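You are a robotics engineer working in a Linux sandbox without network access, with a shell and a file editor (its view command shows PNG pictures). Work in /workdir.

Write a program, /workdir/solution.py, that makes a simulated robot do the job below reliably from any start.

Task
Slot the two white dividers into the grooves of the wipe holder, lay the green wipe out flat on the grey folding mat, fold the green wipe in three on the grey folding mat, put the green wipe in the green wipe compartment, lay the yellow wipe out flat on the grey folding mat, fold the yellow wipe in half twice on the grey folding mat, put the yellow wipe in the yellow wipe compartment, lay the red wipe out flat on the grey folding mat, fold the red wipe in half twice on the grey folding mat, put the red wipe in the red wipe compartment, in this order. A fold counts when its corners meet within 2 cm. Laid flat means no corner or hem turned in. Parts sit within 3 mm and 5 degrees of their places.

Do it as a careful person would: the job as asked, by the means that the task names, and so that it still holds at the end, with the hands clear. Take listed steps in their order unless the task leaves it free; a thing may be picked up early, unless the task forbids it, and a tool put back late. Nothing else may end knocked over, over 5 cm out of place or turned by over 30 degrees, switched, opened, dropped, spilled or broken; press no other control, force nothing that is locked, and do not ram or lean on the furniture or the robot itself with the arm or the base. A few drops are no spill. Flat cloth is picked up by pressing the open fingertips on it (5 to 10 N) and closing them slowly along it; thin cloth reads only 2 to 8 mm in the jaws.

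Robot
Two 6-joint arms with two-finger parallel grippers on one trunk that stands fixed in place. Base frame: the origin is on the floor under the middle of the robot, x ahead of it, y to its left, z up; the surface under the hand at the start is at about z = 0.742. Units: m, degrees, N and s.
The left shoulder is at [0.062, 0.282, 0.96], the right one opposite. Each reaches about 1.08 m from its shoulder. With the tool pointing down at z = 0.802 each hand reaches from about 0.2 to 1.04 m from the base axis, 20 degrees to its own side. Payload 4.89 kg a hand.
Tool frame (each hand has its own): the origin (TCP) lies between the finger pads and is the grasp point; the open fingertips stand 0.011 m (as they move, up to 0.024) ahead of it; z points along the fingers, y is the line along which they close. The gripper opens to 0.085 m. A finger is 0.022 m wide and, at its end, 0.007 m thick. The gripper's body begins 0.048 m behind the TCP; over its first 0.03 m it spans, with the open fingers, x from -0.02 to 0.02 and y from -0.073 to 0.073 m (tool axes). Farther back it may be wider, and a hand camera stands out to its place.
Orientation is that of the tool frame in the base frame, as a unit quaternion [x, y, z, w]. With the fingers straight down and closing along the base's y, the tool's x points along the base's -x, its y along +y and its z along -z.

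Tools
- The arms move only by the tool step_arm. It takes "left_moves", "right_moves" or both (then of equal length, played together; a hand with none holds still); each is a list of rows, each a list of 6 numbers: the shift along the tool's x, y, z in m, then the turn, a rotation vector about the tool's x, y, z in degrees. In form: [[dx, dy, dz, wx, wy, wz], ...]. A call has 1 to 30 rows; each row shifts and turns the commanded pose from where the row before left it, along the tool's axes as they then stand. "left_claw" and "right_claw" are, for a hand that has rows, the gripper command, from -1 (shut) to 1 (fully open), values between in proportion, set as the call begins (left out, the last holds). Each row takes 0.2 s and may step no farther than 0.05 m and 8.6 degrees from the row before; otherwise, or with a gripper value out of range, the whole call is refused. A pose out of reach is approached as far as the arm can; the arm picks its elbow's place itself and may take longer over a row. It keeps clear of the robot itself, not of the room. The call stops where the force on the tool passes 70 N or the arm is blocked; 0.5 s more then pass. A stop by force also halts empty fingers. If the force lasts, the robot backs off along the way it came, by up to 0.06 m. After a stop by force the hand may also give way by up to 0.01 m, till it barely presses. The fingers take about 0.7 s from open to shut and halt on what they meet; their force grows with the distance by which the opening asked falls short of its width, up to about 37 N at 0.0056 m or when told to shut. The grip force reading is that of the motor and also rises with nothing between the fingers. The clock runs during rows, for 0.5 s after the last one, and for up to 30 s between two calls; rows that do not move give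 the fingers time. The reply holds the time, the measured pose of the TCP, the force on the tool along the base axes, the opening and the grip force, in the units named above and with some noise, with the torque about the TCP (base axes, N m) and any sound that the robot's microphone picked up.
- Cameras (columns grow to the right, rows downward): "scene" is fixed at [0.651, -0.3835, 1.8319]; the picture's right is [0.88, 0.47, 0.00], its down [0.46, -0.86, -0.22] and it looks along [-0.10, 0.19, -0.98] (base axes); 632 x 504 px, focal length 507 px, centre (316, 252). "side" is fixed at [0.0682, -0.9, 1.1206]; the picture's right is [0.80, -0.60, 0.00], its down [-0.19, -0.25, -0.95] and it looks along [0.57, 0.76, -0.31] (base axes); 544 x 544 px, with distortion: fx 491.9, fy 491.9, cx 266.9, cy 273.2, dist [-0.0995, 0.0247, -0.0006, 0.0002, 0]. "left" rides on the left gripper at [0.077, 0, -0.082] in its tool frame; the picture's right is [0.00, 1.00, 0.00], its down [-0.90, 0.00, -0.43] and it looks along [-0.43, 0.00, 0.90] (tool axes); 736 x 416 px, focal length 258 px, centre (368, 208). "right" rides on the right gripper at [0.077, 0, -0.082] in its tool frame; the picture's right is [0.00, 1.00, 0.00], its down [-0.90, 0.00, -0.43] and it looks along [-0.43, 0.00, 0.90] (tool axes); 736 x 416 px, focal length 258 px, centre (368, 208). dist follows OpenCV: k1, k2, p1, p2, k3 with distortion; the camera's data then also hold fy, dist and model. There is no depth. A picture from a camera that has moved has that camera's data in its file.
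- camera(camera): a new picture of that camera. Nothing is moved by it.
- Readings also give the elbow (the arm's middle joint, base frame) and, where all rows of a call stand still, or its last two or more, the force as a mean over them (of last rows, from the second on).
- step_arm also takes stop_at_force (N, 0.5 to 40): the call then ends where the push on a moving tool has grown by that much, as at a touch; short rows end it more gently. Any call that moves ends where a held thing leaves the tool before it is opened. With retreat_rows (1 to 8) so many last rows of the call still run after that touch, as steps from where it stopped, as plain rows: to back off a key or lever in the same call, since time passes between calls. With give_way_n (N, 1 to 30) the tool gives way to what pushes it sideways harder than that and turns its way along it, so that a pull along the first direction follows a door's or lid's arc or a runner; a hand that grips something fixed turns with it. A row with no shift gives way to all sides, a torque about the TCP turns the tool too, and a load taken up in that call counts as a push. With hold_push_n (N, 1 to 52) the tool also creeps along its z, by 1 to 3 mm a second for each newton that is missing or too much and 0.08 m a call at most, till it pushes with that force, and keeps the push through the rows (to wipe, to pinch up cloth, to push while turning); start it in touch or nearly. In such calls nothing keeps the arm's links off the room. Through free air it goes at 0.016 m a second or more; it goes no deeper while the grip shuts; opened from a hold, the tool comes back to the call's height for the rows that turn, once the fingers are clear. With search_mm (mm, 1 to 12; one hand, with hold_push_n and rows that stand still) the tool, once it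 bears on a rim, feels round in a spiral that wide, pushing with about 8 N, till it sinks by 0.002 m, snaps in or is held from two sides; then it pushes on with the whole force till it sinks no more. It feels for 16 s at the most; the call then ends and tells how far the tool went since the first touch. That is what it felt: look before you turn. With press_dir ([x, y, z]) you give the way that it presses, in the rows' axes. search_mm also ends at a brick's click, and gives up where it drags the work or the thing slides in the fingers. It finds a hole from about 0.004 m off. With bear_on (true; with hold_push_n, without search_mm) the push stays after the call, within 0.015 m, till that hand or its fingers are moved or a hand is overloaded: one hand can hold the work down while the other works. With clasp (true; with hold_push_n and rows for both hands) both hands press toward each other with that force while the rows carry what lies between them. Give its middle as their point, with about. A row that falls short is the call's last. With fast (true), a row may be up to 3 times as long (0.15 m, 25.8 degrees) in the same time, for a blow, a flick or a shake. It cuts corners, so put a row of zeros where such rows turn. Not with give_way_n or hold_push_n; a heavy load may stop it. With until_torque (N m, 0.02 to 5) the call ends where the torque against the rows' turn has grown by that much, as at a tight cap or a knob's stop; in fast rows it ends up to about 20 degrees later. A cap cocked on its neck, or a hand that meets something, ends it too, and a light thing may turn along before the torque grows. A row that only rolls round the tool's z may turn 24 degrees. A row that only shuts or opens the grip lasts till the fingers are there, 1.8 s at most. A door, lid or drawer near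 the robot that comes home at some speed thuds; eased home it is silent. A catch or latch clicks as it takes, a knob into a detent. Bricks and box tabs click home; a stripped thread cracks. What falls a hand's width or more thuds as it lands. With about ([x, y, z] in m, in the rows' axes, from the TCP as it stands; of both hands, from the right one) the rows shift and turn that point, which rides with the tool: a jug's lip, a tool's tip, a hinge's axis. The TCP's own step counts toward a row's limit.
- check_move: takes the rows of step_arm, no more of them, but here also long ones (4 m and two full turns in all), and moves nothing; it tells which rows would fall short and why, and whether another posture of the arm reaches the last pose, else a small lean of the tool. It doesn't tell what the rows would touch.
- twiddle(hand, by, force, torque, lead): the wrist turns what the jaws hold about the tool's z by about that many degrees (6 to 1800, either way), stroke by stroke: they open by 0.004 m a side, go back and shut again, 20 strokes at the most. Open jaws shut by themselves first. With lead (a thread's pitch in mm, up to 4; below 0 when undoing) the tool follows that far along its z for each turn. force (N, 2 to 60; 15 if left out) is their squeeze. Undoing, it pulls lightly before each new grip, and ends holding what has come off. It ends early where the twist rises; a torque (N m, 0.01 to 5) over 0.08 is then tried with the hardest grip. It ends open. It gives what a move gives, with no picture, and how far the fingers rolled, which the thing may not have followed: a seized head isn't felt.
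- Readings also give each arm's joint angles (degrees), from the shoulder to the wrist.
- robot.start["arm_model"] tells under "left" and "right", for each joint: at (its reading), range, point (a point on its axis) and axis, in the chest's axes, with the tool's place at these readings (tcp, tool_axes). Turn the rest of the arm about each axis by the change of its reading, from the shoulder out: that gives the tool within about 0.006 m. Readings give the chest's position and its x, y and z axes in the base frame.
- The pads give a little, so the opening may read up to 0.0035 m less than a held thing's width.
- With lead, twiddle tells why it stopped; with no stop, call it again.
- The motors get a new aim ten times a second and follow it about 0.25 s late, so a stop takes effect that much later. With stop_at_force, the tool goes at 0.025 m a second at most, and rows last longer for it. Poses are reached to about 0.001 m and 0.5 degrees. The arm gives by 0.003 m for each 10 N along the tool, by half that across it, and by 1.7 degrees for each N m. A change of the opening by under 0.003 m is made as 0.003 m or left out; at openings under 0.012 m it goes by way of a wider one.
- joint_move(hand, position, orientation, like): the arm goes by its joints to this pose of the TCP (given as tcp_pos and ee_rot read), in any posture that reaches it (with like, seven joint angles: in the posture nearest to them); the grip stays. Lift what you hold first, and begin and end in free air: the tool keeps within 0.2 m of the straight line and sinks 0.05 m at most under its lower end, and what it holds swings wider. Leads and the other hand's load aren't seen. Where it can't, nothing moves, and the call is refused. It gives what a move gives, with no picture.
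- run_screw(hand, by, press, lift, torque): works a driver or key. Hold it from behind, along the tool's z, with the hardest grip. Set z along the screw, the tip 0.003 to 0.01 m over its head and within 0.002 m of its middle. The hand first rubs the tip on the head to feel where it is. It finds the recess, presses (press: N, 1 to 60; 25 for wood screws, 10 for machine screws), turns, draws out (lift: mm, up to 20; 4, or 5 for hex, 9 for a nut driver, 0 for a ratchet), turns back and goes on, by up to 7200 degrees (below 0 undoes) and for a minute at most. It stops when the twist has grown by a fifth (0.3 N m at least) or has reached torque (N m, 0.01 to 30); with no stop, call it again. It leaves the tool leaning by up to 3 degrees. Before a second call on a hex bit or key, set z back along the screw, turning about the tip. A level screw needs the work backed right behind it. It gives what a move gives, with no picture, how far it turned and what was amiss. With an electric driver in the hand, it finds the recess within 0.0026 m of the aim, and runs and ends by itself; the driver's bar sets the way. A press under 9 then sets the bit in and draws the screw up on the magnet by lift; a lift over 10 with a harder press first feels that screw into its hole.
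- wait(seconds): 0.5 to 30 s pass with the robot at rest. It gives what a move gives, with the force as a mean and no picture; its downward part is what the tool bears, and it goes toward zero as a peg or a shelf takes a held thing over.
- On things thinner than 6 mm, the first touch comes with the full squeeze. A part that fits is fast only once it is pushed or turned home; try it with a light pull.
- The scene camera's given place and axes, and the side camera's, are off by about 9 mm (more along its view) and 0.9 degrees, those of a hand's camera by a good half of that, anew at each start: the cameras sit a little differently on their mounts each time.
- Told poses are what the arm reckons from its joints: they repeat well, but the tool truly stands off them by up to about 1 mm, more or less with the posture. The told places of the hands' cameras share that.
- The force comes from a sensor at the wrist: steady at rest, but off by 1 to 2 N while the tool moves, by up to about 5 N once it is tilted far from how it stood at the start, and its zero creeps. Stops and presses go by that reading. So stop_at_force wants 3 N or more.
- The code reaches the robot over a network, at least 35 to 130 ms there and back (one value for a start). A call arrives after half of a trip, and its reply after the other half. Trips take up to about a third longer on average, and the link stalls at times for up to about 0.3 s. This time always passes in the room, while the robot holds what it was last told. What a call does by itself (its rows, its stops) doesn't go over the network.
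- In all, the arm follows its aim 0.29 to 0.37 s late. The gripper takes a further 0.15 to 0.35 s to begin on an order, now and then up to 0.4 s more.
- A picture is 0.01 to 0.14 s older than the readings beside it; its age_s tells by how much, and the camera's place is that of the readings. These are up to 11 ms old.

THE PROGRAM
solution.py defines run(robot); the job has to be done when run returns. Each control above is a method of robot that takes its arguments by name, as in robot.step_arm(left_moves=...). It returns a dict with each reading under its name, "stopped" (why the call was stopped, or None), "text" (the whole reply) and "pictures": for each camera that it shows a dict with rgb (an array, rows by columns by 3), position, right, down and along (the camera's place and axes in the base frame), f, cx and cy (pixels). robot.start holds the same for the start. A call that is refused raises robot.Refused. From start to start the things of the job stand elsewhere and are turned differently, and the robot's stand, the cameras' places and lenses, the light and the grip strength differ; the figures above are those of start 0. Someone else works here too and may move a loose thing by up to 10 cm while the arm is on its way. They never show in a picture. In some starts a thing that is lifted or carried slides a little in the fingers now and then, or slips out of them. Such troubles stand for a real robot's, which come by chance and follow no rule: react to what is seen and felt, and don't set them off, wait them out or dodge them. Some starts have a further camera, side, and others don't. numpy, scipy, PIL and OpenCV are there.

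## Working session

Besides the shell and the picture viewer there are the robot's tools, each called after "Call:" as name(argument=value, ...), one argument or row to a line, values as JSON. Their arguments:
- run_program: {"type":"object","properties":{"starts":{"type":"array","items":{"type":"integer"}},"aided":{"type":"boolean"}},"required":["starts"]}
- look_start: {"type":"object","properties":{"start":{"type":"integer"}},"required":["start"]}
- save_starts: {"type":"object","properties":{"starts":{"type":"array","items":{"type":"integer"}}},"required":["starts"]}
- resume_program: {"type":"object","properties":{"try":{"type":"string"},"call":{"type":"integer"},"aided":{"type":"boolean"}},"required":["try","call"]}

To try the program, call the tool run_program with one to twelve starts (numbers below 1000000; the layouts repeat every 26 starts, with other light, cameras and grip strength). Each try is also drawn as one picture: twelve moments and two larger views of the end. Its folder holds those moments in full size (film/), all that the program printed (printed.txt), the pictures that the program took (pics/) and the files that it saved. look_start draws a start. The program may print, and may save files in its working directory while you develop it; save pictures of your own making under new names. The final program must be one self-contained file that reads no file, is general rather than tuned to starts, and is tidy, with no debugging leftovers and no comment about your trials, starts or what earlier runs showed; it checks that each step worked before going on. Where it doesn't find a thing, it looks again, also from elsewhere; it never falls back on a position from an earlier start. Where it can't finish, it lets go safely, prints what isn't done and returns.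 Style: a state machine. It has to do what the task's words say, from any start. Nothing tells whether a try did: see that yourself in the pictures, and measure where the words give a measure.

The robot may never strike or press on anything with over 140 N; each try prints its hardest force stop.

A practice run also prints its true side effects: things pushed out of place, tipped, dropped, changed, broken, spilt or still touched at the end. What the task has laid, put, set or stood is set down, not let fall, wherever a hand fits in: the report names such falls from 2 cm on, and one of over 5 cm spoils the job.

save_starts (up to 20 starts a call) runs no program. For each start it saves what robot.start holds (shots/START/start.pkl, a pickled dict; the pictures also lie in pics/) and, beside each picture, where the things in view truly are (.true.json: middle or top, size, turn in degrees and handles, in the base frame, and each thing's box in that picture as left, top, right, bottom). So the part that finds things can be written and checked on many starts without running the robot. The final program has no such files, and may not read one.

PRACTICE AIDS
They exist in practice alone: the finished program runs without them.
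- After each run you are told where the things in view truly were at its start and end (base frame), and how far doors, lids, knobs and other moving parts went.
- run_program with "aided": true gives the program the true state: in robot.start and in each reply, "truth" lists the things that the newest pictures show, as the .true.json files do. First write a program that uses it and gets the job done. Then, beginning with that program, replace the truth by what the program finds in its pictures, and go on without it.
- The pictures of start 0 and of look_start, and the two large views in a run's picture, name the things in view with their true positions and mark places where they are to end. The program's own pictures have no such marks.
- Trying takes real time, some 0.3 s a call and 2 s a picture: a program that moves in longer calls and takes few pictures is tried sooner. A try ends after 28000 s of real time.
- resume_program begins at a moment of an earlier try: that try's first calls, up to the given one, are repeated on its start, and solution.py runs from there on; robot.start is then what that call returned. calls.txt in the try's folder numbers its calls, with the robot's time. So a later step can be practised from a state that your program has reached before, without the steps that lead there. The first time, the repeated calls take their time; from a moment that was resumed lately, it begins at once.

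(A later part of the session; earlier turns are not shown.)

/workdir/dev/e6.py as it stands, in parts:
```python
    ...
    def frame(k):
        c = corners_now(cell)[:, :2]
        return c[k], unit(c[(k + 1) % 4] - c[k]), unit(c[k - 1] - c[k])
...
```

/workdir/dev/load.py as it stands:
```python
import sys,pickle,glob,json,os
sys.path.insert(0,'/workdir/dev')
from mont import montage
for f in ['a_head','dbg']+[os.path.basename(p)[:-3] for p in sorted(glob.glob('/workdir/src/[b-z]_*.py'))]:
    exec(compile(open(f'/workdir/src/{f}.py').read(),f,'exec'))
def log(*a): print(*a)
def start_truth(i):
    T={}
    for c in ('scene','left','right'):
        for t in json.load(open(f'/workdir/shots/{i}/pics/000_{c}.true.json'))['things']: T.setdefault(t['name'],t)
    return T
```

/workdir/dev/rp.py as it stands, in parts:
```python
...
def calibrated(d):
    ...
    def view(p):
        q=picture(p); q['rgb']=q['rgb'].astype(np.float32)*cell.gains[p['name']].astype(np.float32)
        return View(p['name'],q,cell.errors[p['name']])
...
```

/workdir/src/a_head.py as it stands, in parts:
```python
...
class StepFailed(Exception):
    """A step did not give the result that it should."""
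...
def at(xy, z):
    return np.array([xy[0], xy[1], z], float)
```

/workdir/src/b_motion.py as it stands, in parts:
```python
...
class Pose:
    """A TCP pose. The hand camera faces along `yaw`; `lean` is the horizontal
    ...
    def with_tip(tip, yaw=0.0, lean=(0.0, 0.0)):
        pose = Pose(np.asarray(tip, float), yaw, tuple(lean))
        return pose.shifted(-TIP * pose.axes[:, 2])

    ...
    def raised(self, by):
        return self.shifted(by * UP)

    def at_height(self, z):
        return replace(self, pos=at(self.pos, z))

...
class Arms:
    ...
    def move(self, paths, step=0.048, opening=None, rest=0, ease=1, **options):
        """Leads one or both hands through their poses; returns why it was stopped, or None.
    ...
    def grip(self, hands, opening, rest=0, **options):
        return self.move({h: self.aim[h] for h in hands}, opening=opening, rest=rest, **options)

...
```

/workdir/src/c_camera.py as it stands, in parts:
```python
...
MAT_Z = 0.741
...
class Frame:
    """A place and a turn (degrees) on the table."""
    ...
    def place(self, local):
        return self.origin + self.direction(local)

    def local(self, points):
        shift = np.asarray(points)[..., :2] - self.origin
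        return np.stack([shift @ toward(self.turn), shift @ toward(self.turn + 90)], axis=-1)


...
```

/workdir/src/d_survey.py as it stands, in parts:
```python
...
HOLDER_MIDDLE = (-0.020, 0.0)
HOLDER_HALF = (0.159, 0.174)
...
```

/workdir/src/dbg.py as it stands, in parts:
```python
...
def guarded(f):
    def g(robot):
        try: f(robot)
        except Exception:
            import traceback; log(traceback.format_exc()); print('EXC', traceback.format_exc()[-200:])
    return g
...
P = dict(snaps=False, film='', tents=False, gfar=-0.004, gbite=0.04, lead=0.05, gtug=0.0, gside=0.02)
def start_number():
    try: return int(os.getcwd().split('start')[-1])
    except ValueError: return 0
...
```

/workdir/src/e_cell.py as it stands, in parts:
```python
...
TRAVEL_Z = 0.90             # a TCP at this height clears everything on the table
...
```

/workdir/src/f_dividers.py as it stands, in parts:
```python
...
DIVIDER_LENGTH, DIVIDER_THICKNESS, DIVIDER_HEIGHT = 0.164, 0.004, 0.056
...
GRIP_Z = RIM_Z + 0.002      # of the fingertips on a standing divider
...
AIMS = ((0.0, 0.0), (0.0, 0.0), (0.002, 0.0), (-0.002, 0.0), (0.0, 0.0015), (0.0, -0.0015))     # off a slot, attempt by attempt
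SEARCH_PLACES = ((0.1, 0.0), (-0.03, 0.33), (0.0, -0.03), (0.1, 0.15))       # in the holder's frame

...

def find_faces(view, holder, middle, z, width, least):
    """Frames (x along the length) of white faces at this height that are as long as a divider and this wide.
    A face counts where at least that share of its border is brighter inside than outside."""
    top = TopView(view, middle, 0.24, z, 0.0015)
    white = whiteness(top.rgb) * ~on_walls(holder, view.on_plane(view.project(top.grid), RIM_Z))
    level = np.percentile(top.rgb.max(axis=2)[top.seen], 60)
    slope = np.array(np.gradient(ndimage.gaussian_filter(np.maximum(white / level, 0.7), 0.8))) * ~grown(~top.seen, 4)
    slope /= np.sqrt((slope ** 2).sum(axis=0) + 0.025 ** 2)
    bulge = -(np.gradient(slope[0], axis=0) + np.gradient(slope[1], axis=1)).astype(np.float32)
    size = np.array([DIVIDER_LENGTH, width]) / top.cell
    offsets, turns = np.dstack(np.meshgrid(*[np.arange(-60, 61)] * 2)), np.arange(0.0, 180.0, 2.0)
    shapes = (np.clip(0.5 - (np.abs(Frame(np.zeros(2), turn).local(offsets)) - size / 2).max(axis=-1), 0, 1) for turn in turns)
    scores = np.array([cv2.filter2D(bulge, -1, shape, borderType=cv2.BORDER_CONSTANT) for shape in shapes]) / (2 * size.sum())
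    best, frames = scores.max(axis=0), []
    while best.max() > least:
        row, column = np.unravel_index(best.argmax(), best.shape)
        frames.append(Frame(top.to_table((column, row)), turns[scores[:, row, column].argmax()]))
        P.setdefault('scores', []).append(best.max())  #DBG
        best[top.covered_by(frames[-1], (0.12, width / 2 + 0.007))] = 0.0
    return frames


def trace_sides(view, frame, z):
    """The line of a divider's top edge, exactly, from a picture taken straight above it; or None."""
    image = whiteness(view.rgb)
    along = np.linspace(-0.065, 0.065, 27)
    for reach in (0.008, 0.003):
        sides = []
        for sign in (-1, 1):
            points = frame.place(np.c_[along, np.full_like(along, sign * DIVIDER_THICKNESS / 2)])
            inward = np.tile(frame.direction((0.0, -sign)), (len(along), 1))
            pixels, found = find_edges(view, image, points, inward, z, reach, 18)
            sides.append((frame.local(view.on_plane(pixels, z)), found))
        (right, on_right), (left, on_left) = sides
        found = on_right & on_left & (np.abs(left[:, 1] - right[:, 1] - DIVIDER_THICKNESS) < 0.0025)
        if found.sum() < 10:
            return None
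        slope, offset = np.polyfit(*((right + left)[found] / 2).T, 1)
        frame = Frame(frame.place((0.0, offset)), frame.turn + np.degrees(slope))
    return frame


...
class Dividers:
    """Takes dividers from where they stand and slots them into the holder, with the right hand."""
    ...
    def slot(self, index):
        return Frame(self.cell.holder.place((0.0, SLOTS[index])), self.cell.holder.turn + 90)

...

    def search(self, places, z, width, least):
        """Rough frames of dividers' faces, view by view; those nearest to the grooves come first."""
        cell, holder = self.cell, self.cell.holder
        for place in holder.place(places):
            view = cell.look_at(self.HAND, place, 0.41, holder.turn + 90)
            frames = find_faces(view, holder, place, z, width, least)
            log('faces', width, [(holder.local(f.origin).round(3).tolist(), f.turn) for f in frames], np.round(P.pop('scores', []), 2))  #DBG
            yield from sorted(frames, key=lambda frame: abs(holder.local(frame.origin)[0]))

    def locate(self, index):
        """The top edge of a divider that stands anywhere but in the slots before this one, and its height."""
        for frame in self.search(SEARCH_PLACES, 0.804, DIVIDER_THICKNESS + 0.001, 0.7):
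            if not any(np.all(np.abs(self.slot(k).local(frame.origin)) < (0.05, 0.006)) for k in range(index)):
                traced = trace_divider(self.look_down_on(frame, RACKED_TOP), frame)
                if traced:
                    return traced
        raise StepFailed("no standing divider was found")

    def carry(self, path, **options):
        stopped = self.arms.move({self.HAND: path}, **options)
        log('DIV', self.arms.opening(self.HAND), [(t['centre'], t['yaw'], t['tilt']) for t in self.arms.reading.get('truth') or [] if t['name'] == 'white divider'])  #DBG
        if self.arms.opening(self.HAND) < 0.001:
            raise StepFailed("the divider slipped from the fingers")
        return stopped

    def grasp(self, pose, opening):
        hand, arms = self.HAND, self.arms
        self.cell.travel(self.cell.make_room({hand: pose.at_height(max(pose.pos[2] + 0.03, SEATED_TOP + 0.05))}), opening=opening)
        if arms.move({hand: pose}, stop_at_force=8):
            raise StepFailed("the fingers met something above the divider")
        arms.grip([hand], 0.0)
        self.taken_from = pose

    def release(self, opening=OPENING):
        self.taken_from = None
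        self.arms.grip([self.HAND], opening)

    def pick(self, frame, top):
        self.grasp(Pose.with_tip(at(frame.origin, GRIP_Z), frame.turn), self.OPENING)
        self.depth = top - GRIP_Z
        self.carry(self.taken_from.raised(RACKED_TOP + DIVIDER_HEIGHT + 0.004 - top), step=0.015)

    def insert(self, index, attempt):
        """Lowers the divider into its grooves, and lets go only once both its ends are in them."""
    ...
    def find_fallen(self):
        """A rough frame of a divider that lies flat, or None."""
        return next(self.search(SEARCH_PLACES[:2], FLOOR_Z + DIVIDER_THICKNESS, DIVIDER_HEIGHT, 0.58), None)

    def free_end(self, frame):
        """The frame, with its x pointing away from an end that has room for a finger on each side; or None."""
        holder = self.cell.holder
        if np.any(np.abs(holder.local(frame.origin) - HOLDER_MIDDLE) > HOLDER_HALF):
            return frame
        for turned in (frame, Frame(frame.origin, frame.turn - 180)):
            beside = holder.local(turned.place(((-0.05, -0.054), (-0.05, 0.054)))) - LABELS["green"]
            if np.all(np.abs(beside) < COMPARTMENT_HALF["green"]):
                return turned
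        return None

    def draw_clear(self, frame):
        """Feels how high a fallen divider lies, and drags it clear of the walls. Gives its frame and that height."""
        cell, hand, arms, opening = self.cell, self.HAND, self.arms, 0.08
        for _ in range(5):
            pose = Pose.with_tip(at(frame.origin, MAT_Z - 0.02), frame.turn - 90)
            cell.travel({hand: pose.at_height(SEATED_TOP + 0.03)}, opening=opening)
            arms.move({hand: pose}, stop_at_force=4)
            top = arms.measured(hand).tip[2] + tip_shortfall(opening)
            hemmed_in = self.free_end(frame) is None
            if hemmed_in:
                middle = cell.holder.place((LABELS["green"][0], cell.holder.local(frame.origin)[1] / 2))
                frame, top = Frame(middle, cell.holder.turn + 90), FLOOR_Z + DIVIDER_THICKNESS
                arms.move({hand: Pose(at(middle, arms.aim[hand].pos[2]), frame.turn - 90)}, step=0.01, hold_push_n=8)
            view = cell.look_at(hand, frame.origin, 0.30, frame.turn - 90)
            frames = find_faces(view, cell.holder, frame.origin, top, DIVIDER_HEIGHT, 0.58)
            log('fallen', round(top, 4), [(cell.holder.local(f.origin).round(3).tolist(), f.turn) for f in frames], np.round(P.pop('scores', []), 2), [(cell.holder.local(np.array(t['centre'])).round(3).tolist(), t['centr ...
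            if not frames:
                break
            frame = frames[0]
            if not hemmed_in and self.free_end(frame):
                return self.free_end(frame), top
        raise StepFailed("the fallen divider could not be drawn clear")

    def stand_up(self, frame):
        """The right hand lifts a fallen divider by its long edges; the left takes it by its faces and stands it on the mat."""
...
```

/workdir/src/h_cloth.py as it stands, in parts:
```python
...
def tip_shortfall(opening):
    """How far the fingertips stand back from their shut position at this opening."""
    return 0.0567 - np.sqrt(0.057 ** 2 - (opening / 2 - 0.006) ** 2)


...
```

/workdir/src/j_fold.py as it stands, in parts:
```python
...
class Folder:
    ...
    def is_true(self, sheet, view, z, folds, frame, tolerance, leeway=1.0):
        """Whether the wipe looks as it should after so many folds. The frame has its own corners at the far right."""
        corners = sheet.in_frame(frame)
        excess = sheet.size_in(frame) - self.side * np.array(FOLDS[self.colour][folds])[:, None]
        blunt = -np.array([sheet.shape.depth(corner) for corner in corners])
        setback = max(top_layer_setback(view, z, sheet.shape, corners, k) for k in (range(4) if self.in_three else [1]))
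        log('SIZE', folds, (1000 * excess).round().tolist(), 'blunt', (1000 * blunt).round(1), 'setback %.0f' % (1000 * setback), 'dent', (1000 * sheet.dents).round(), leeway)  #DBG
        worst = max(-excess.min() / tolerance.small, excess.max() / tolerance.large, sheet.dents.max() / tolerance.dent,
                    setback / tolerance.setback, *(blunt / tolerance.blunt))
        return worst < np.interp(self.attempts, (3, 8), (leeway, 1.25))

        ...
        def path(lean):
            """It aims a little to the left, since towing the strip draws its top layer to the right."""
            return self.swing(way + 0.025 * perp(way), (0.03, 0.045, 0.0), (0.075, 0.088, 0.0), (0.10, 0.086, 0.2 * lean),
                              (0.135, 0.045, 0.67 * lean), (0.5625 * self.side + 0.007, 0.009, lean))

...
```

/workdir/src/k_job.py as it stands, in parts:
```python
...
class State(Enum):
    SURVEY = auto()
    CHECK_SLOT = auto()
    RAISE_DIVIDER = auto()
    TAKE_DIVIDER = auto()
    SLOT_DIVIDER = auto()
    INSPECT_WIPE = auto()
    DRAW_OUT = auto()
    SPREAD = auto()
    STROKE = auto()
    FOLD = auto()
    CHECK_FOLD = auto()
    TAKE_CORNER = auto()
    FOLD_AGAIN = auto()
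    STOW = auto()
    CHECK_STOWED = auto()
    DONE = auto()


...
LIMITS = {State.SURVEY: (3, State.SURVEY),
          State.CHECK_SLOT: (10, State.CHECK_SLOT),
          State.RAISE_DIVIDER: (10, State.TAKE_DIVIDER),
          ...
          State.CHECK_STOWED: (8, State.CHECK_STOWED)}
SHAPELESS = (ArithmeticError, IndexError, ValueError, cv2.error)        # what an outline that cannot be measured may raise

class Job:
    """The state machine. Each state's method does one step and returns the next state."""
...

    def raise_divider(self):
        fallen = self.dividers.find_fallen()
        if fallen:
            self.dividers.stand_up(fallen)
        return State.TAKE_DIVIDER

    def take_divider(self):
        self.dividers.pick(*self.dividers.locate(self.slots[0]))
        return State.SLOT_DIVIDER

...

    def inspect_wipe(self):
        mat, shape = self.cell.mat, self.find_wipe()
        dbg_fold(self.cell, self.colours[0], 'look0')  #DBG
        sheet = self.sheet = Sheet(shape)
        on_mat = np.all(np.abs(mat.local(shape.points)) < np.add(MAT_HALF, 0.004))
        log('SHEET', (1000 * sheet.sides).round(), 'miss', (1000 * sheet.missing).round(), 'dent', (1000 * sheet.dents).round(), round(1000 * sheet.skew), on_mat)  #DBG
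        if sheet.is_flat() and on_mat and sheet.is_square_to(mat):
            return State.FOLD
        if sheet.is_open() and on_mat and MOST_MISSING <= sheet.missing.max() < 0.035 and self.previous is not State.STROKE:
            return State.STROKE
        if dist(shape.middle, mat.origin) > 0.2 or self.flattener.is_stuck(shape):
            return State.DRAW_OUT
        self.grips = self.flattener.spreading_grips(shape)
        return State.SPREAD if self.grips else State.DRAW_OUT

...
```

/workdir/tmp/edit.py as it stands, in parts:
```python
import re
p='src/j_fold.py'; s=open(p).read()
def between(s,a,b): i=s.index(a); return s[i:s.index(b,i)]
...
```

```bash
cd /workdir; python - <<'E'
import re
p='src/f_dividers.py'; s=open(p).read()
def rep(a,b):
    global s
    assert s.count(a)==1,(a,s.count(a)); s=s.replace(a,b)
rep('''SEARCH_PLACES = (''','''LEANING_Z, LEANING_WIDTHS = 0.768, (0.018, 0.026, 0.034, 0.044, 0.056)      # the middle of a face that leans, and how it shows from above
SEARCH_PLACES = (''')
rep('''def find_faces(view, holder, middle, z, width, least):
    """Frames (x along the length) of white faces at this height that are as long as a divider and this wide.''',
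'''def off_holder(holder, point):
    """How far the point is outside the holder; below zero it is inside."""
    return (np.abs(holder.local(point) - HOLDER_MIDDLE) - HOLDER_HALF).max()


def find_faces(view, holder, middle, z, widths, least):
    """Frames (x along the length) of white faces at this height that are as long as a divider and of one of these widths.''')
rep('''    size = np.array([DIVIDER_LENGTH, width]) / top.cell
    offsets, turns = np.dstack(np.meshgrid(*[np.arange(-60, 61)] * 2)), np.arange(0.0, 180.0, 2.0)
    shapes = (np.clip(0.5 - (np.abs(Frame(np.zeros(2), turn).local(offsets)) - size / 2).max(axis=-1), 0, 1) for turn in turns)
    scores = np.array([cv2.filter2D(bulge, -1, shape, borderType=cv2.BORDER_CONSTANT) for shape in shapes]) / (2 * size.sum())
''','''    offsets, turns = np.dstack(np.meshgrid(*[np.arange(-60, 61)] * 2)), np.arange(0.0, 180.0, 2.0)

    def fit(turn, width):
        size = np.array([DIVIDER_LENGTH, width]) / top.cell
        shape = np.clip(0.5 - (np.abs(Frame(np.zeros(2), turn).local(offsets)) - size / 2).max(axis=-1), 0, 1)
        return cv2.filter2D(bulge, -1, shape, borderType=cv2.BORDER_CONSTANT) / (2 * size.sum())

    scores = np.array([np.max([fit(turn, width) for width in widths], axis=0) for turn in turns])
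''')
rep("(0.12, width / 2 + 0.007))]","(0.12, max(widths) / 2 + 0.007))]")
rep("def search(self, places, z, width, least):","def search(self, places, z, widths, least):")
rep("frames = find_faces(view, holder, place, z, width, least)\n            log('faces', width,","frames = find_faces(view, holder, place, z, widths, least)\n            log('faces', widths,")
rep('''slots before this one, and its height."""''','''slots before this one, and its height; or None."""''')
rep("0.804, DIVIDER_THICKNESS + 0.001, 0.7)","0.804, [DIVIDER_THICKNESS + 0.001], 0.7)")
rep('''        raise StepFailed("no standing divider was found")''','''        return None''')
rep("FLOOR_Z + DIVIDER_THICKNESS, DIVIDER_HEIGHT, 0.58), None)","FLOOR_Z + DIVIDER_THICKNESS, [DIVIDER_HEIGHT], 0.58), None)")
rep("frame.origin, top, DIVIDER_HEIGHT, 0.58)","frame.origin, top, [DIVIDER_HEIGHT], 0.58)")
rep("if np.any(np.abs(holder.local(frame.origin) - HOLDER_MIDDLE) > HOLDER_HALF):","if off_holder(holder, frame.origin) > 0:")
rep('''    def free_end(self, frame):''','''    def find_leaning(self):
        """A rough frame of a divider that leans on the rack or on a wall, or None. White labels call for a better fit inside."""
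        holder = self.cell.holder
        outside = (frame for frame in self.search(SEARCH_PLACES, LEANING_Z, LEANING_WIDTHS, 0.6) if off_holder(holder, frame.origin) > 0)
        inside = (frame for frame in self.search(SEARCH_PLACES, LEANING_Z, LEANING_WIDTHS, 0.7) if holder.local(frame.origin)[0] > 0.035)
        return next(outside, None) or next(inside, None)

    def take_off_rack(self, frame):
        """Takes a leaning divider by the end that sticks out past the rack, and sets it down on the mat."""
        hand, arms, holder, mat = self.HAND, self.arms, self.cell.holder, self.cell.mat
        end = max((-0.062, 0.062), key=lambda along: abs(holder.local(frame.place((along, 0.0)))[1]))
        room = 2 * (off_holder(holder, frame.place((end, 0.0))) - 0.011)
        opening, z = (min(room, 0.075), MAT_Z + 0.008) if room > 0.045 else (0.06, GRIP_Z)
        self.grasp(Pose.with_tip(at(frame.place((end, 0.0)), z - tip_shortfall(opening) / 2), frame.turn), opening)
        down = Pose.with_tip(at(mat.place((-0.08, 0.05 + end)), MAT_Z), mat.turn + 90)
        self.carry([self.taken_from.at_height(TRAVEL_Z), down.at_height(TRAVEL_Z), down.raised(0.06)], step=0.03, ease=2)
        self.carry(down, stop_at_force=5)
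        self.release(arms.opening(hand) + 0.02)
        arms.move({hand: down.raised(0.09)})

    def free_end(self, frame):''')
open(p,'w').write(s)
p='src/k_job.py'; s=open(p).read()
rep("    RAISE_DIVIDER = auto()\n","    FREE_DIVIDER = auto()\n    RAISE_DIVIDER = auto()\n")
i=s.index("          State.CHECK_SLOT: (10"); j=s.index("SHAPELESS =")
s=s[:i]+'''          State.CHECK_SLOT: (20, State.CHECK_SLOT),
          State.FREE_DIVIDER: (10, State.CHECK_SLOT),
          State.RAISE_DIVIDER: (20, State.TAKE_DIVIDER),
          State.TAKE_DIVIDER: (16, State.CHECK_SLOT),
          State.SLOT_DIVIDER: (12, State.CHECK_SLOT),
          State.INSPECT_WIPE: (300, State.INSPECT_WIPE),
          State.DRAW_OUT: (70, State.INSPECT_WIPE),
          State.SPREAD: (150, State.INSPECT_WIPE),
          State.STROKE: (70, State.INSPECT_WIPE),
          State.FOLD: (35, State.INSPECT_WIPE),
          State.CHECK_FOLD: (140, State.INSPECT_WIPE),
          State.TAKE_CORNER: (105, State.INSPECT_WIPE),
          State.FOLD_AGAIN: (35, State.INSPECT_WIPE),
          State.STOW: (25, State.CHECK_FOLD),
          State.CHECK_STOWED: (25, State.CHECK_STOWED)}
PATIENCE = 8000             # after so many seconds no new attempt at a wipe is begun
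'''+s[j:]
rep('''        self.dividers.pick(*self.dividers.locate(self.slots[0]))
''','''        standing = self.dividers.locate(self.slots[0])
        if not standing:
            return State.FREE_DIVIDER
        self.dividers.pick(*standing)
''')
rep('''    def raise_divider(self):''','''    def free_divider(self):
        leaning = self.dividers.find_leaning()
        if not leaning:
            raise StepFailed("no divider was found")
        if off_holder(self.cell.holder, leaning.origin) > 0:
            self.dividers.take_off_rack(leaning)
        else:
            self.dividers.stand_up(leaning)
        return State.RAISE_DIVIDER

    def raise_divider(self):''')
rep('''    def inspect_wipe(self):
''','''    def inspect_wipe(self):
        if self.cell.arms.reading["t"] > PATIENCE:
            return State.DONE
''')
open(p,'w').write(s)
p='src/j_fold.py'; s=open(p).read()
rep("np.interp(self.attempts, (3, 8), (leeway, 1.25))","np.interp(self.attempts, (6, 14), (leeway, 1.25))")
open(p,'w').write(s)
E
cat > dev/e54.py <<'E'

# start: {slot: (x, y, lean across, turn, tip z)}
DROPS = {600: {1: (0.200, 0.0, 20, 0, 0.815)}, 601: {1: (0.200, 0.01, -20, 0, 0.815)}, 602: {1: (0.205, 0.0, 0, 0, 0.835)}, 603: {1: (0.235, 0.0, 25, 0, 0.815)},
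         604: {1: (0.160, 0.0, -15, 0, 0.825)}, 605: {1: (0.160, 0.0, 15, 0, 0.825)}, 606: {1: (0.19, -0.02, 10, 6, 0.835)}, 607: {0: (0.195, 0.0, 20, 0, 0.82)},
         608: {1: (0.115, -0.05, -25, 0, 0.80)}, 609: {1: (0.21, 0.02, -10, -5, 0.835)}, 610: {1: (0.185, 0.0, 30, 0, 0.82)}, 611: {1: (0.225, 0.0, -15, 0, 0.83)}}
_ins, _next = Dividers.insert, Job.next_thing
def _insert(D, n, attempt):
    drop = DROPS[start_number()].pop(n, None)
    if not drop: return _ins(D, n, attempt)
    arms, holder = D.arms, D.cell.holder
    x, y, lean, turn, z = drop
    pose = Pose.with_tip(at(holder.place((x, y)), z), D.slot(n).turn + turn, (lean, 0.0))
    arms.move({'right': [pose.raised(0.84 - z), pose]}, step=0.02)
    arms.grip(['right'], 0.05, rest=2)
    arms.move({'right': pose.raised(0.06)})
    log('DROPPED', [(holder.local(np.array(t['centre'])).round(3).tolist(), t['centre'][2], t['yaw'], t['tilt']) for t in arms.reading.get('truth') or [] if t['name'] == 'white divider'])
    arms.grip(['right'], 0.0)
    raise StepFailed('forced drop')
def _nt(self):
    if not self.slots: self.colours = []
    return _next(self)
Dividers.insert, Job.next_thing = _insert, _nt
def _capped(name):
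    f = getattr(Job, name)
    def g(self):
        return State.DONE if self.cell.arms.reading['t'] > 185 and name != 'check_slot' or self.cell.arms.reading['t'] > 215 else f(self)
    setattr(Job, name, g)
for _n in ('check_slot', 'free_divider', 'raise_divider'): _capped(_n)
run = guarded(run)
E
grep -n "TRAVEL_Z =" src/*.py; sed -n 1,131p src/e_cell.py | grep -n "def \|KEEP" ; cat > dev/lean2.py <<'E'
import sys,time
sys.path.insert(0,'/workdir/dev')
from rp import *
import load
cell,L=calibrated('/workdir/runs/137_start522')
p=[p for p in L if p['call']==47][0]; t=time.time()
fr=find_faces(cell.view(p),cell.holder,cell.holder.place((0.1,0)),LEANING_Z,LEANING_WIDTHS,0.6); print([(cell.holder.local(f.origin).round(3),f.turn,bool(f),off_holder(cell.holder,f.origin)) for f in fr],load.P.pop('scores'),time.time()-t)
E
python dev/lean2.py; ./build.sh src/[c-k]_*.py dev/e54.py
```

```text
src/e_cell.py:4:TRAVEL_Z = 0.90             # a TCP at this height clears everything on the table
10:    def __init__(self, robot):
18:    def look(self, camera):
28:    def travel(self, goals, opening=FULL_OPENING):
46:    def _lead(self, goals, opening):
61:    def parked(self, hand):
66:    def make_room(self, goals):
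70:    def viewpoint(self, hand, target, height, yaw=0.0, z=MAT_Z):
76:    def look_at(self, hand, target, height, yaw=0.0):
81:    def survey(self):
111:    def _first_sight(self):
124:    def _balance(self, views):
[(array([0.186, 0.003]), np.float64(90.0), True, np.float64(0.04650502142894575)), (array([-0.027,  0.096]), np.float64(90.0), True, np.float64(-0.07778138199900304))] [np.float64(0.7692506385572029), np.float64(0.6491814026465783)] 1.720823049545288
```

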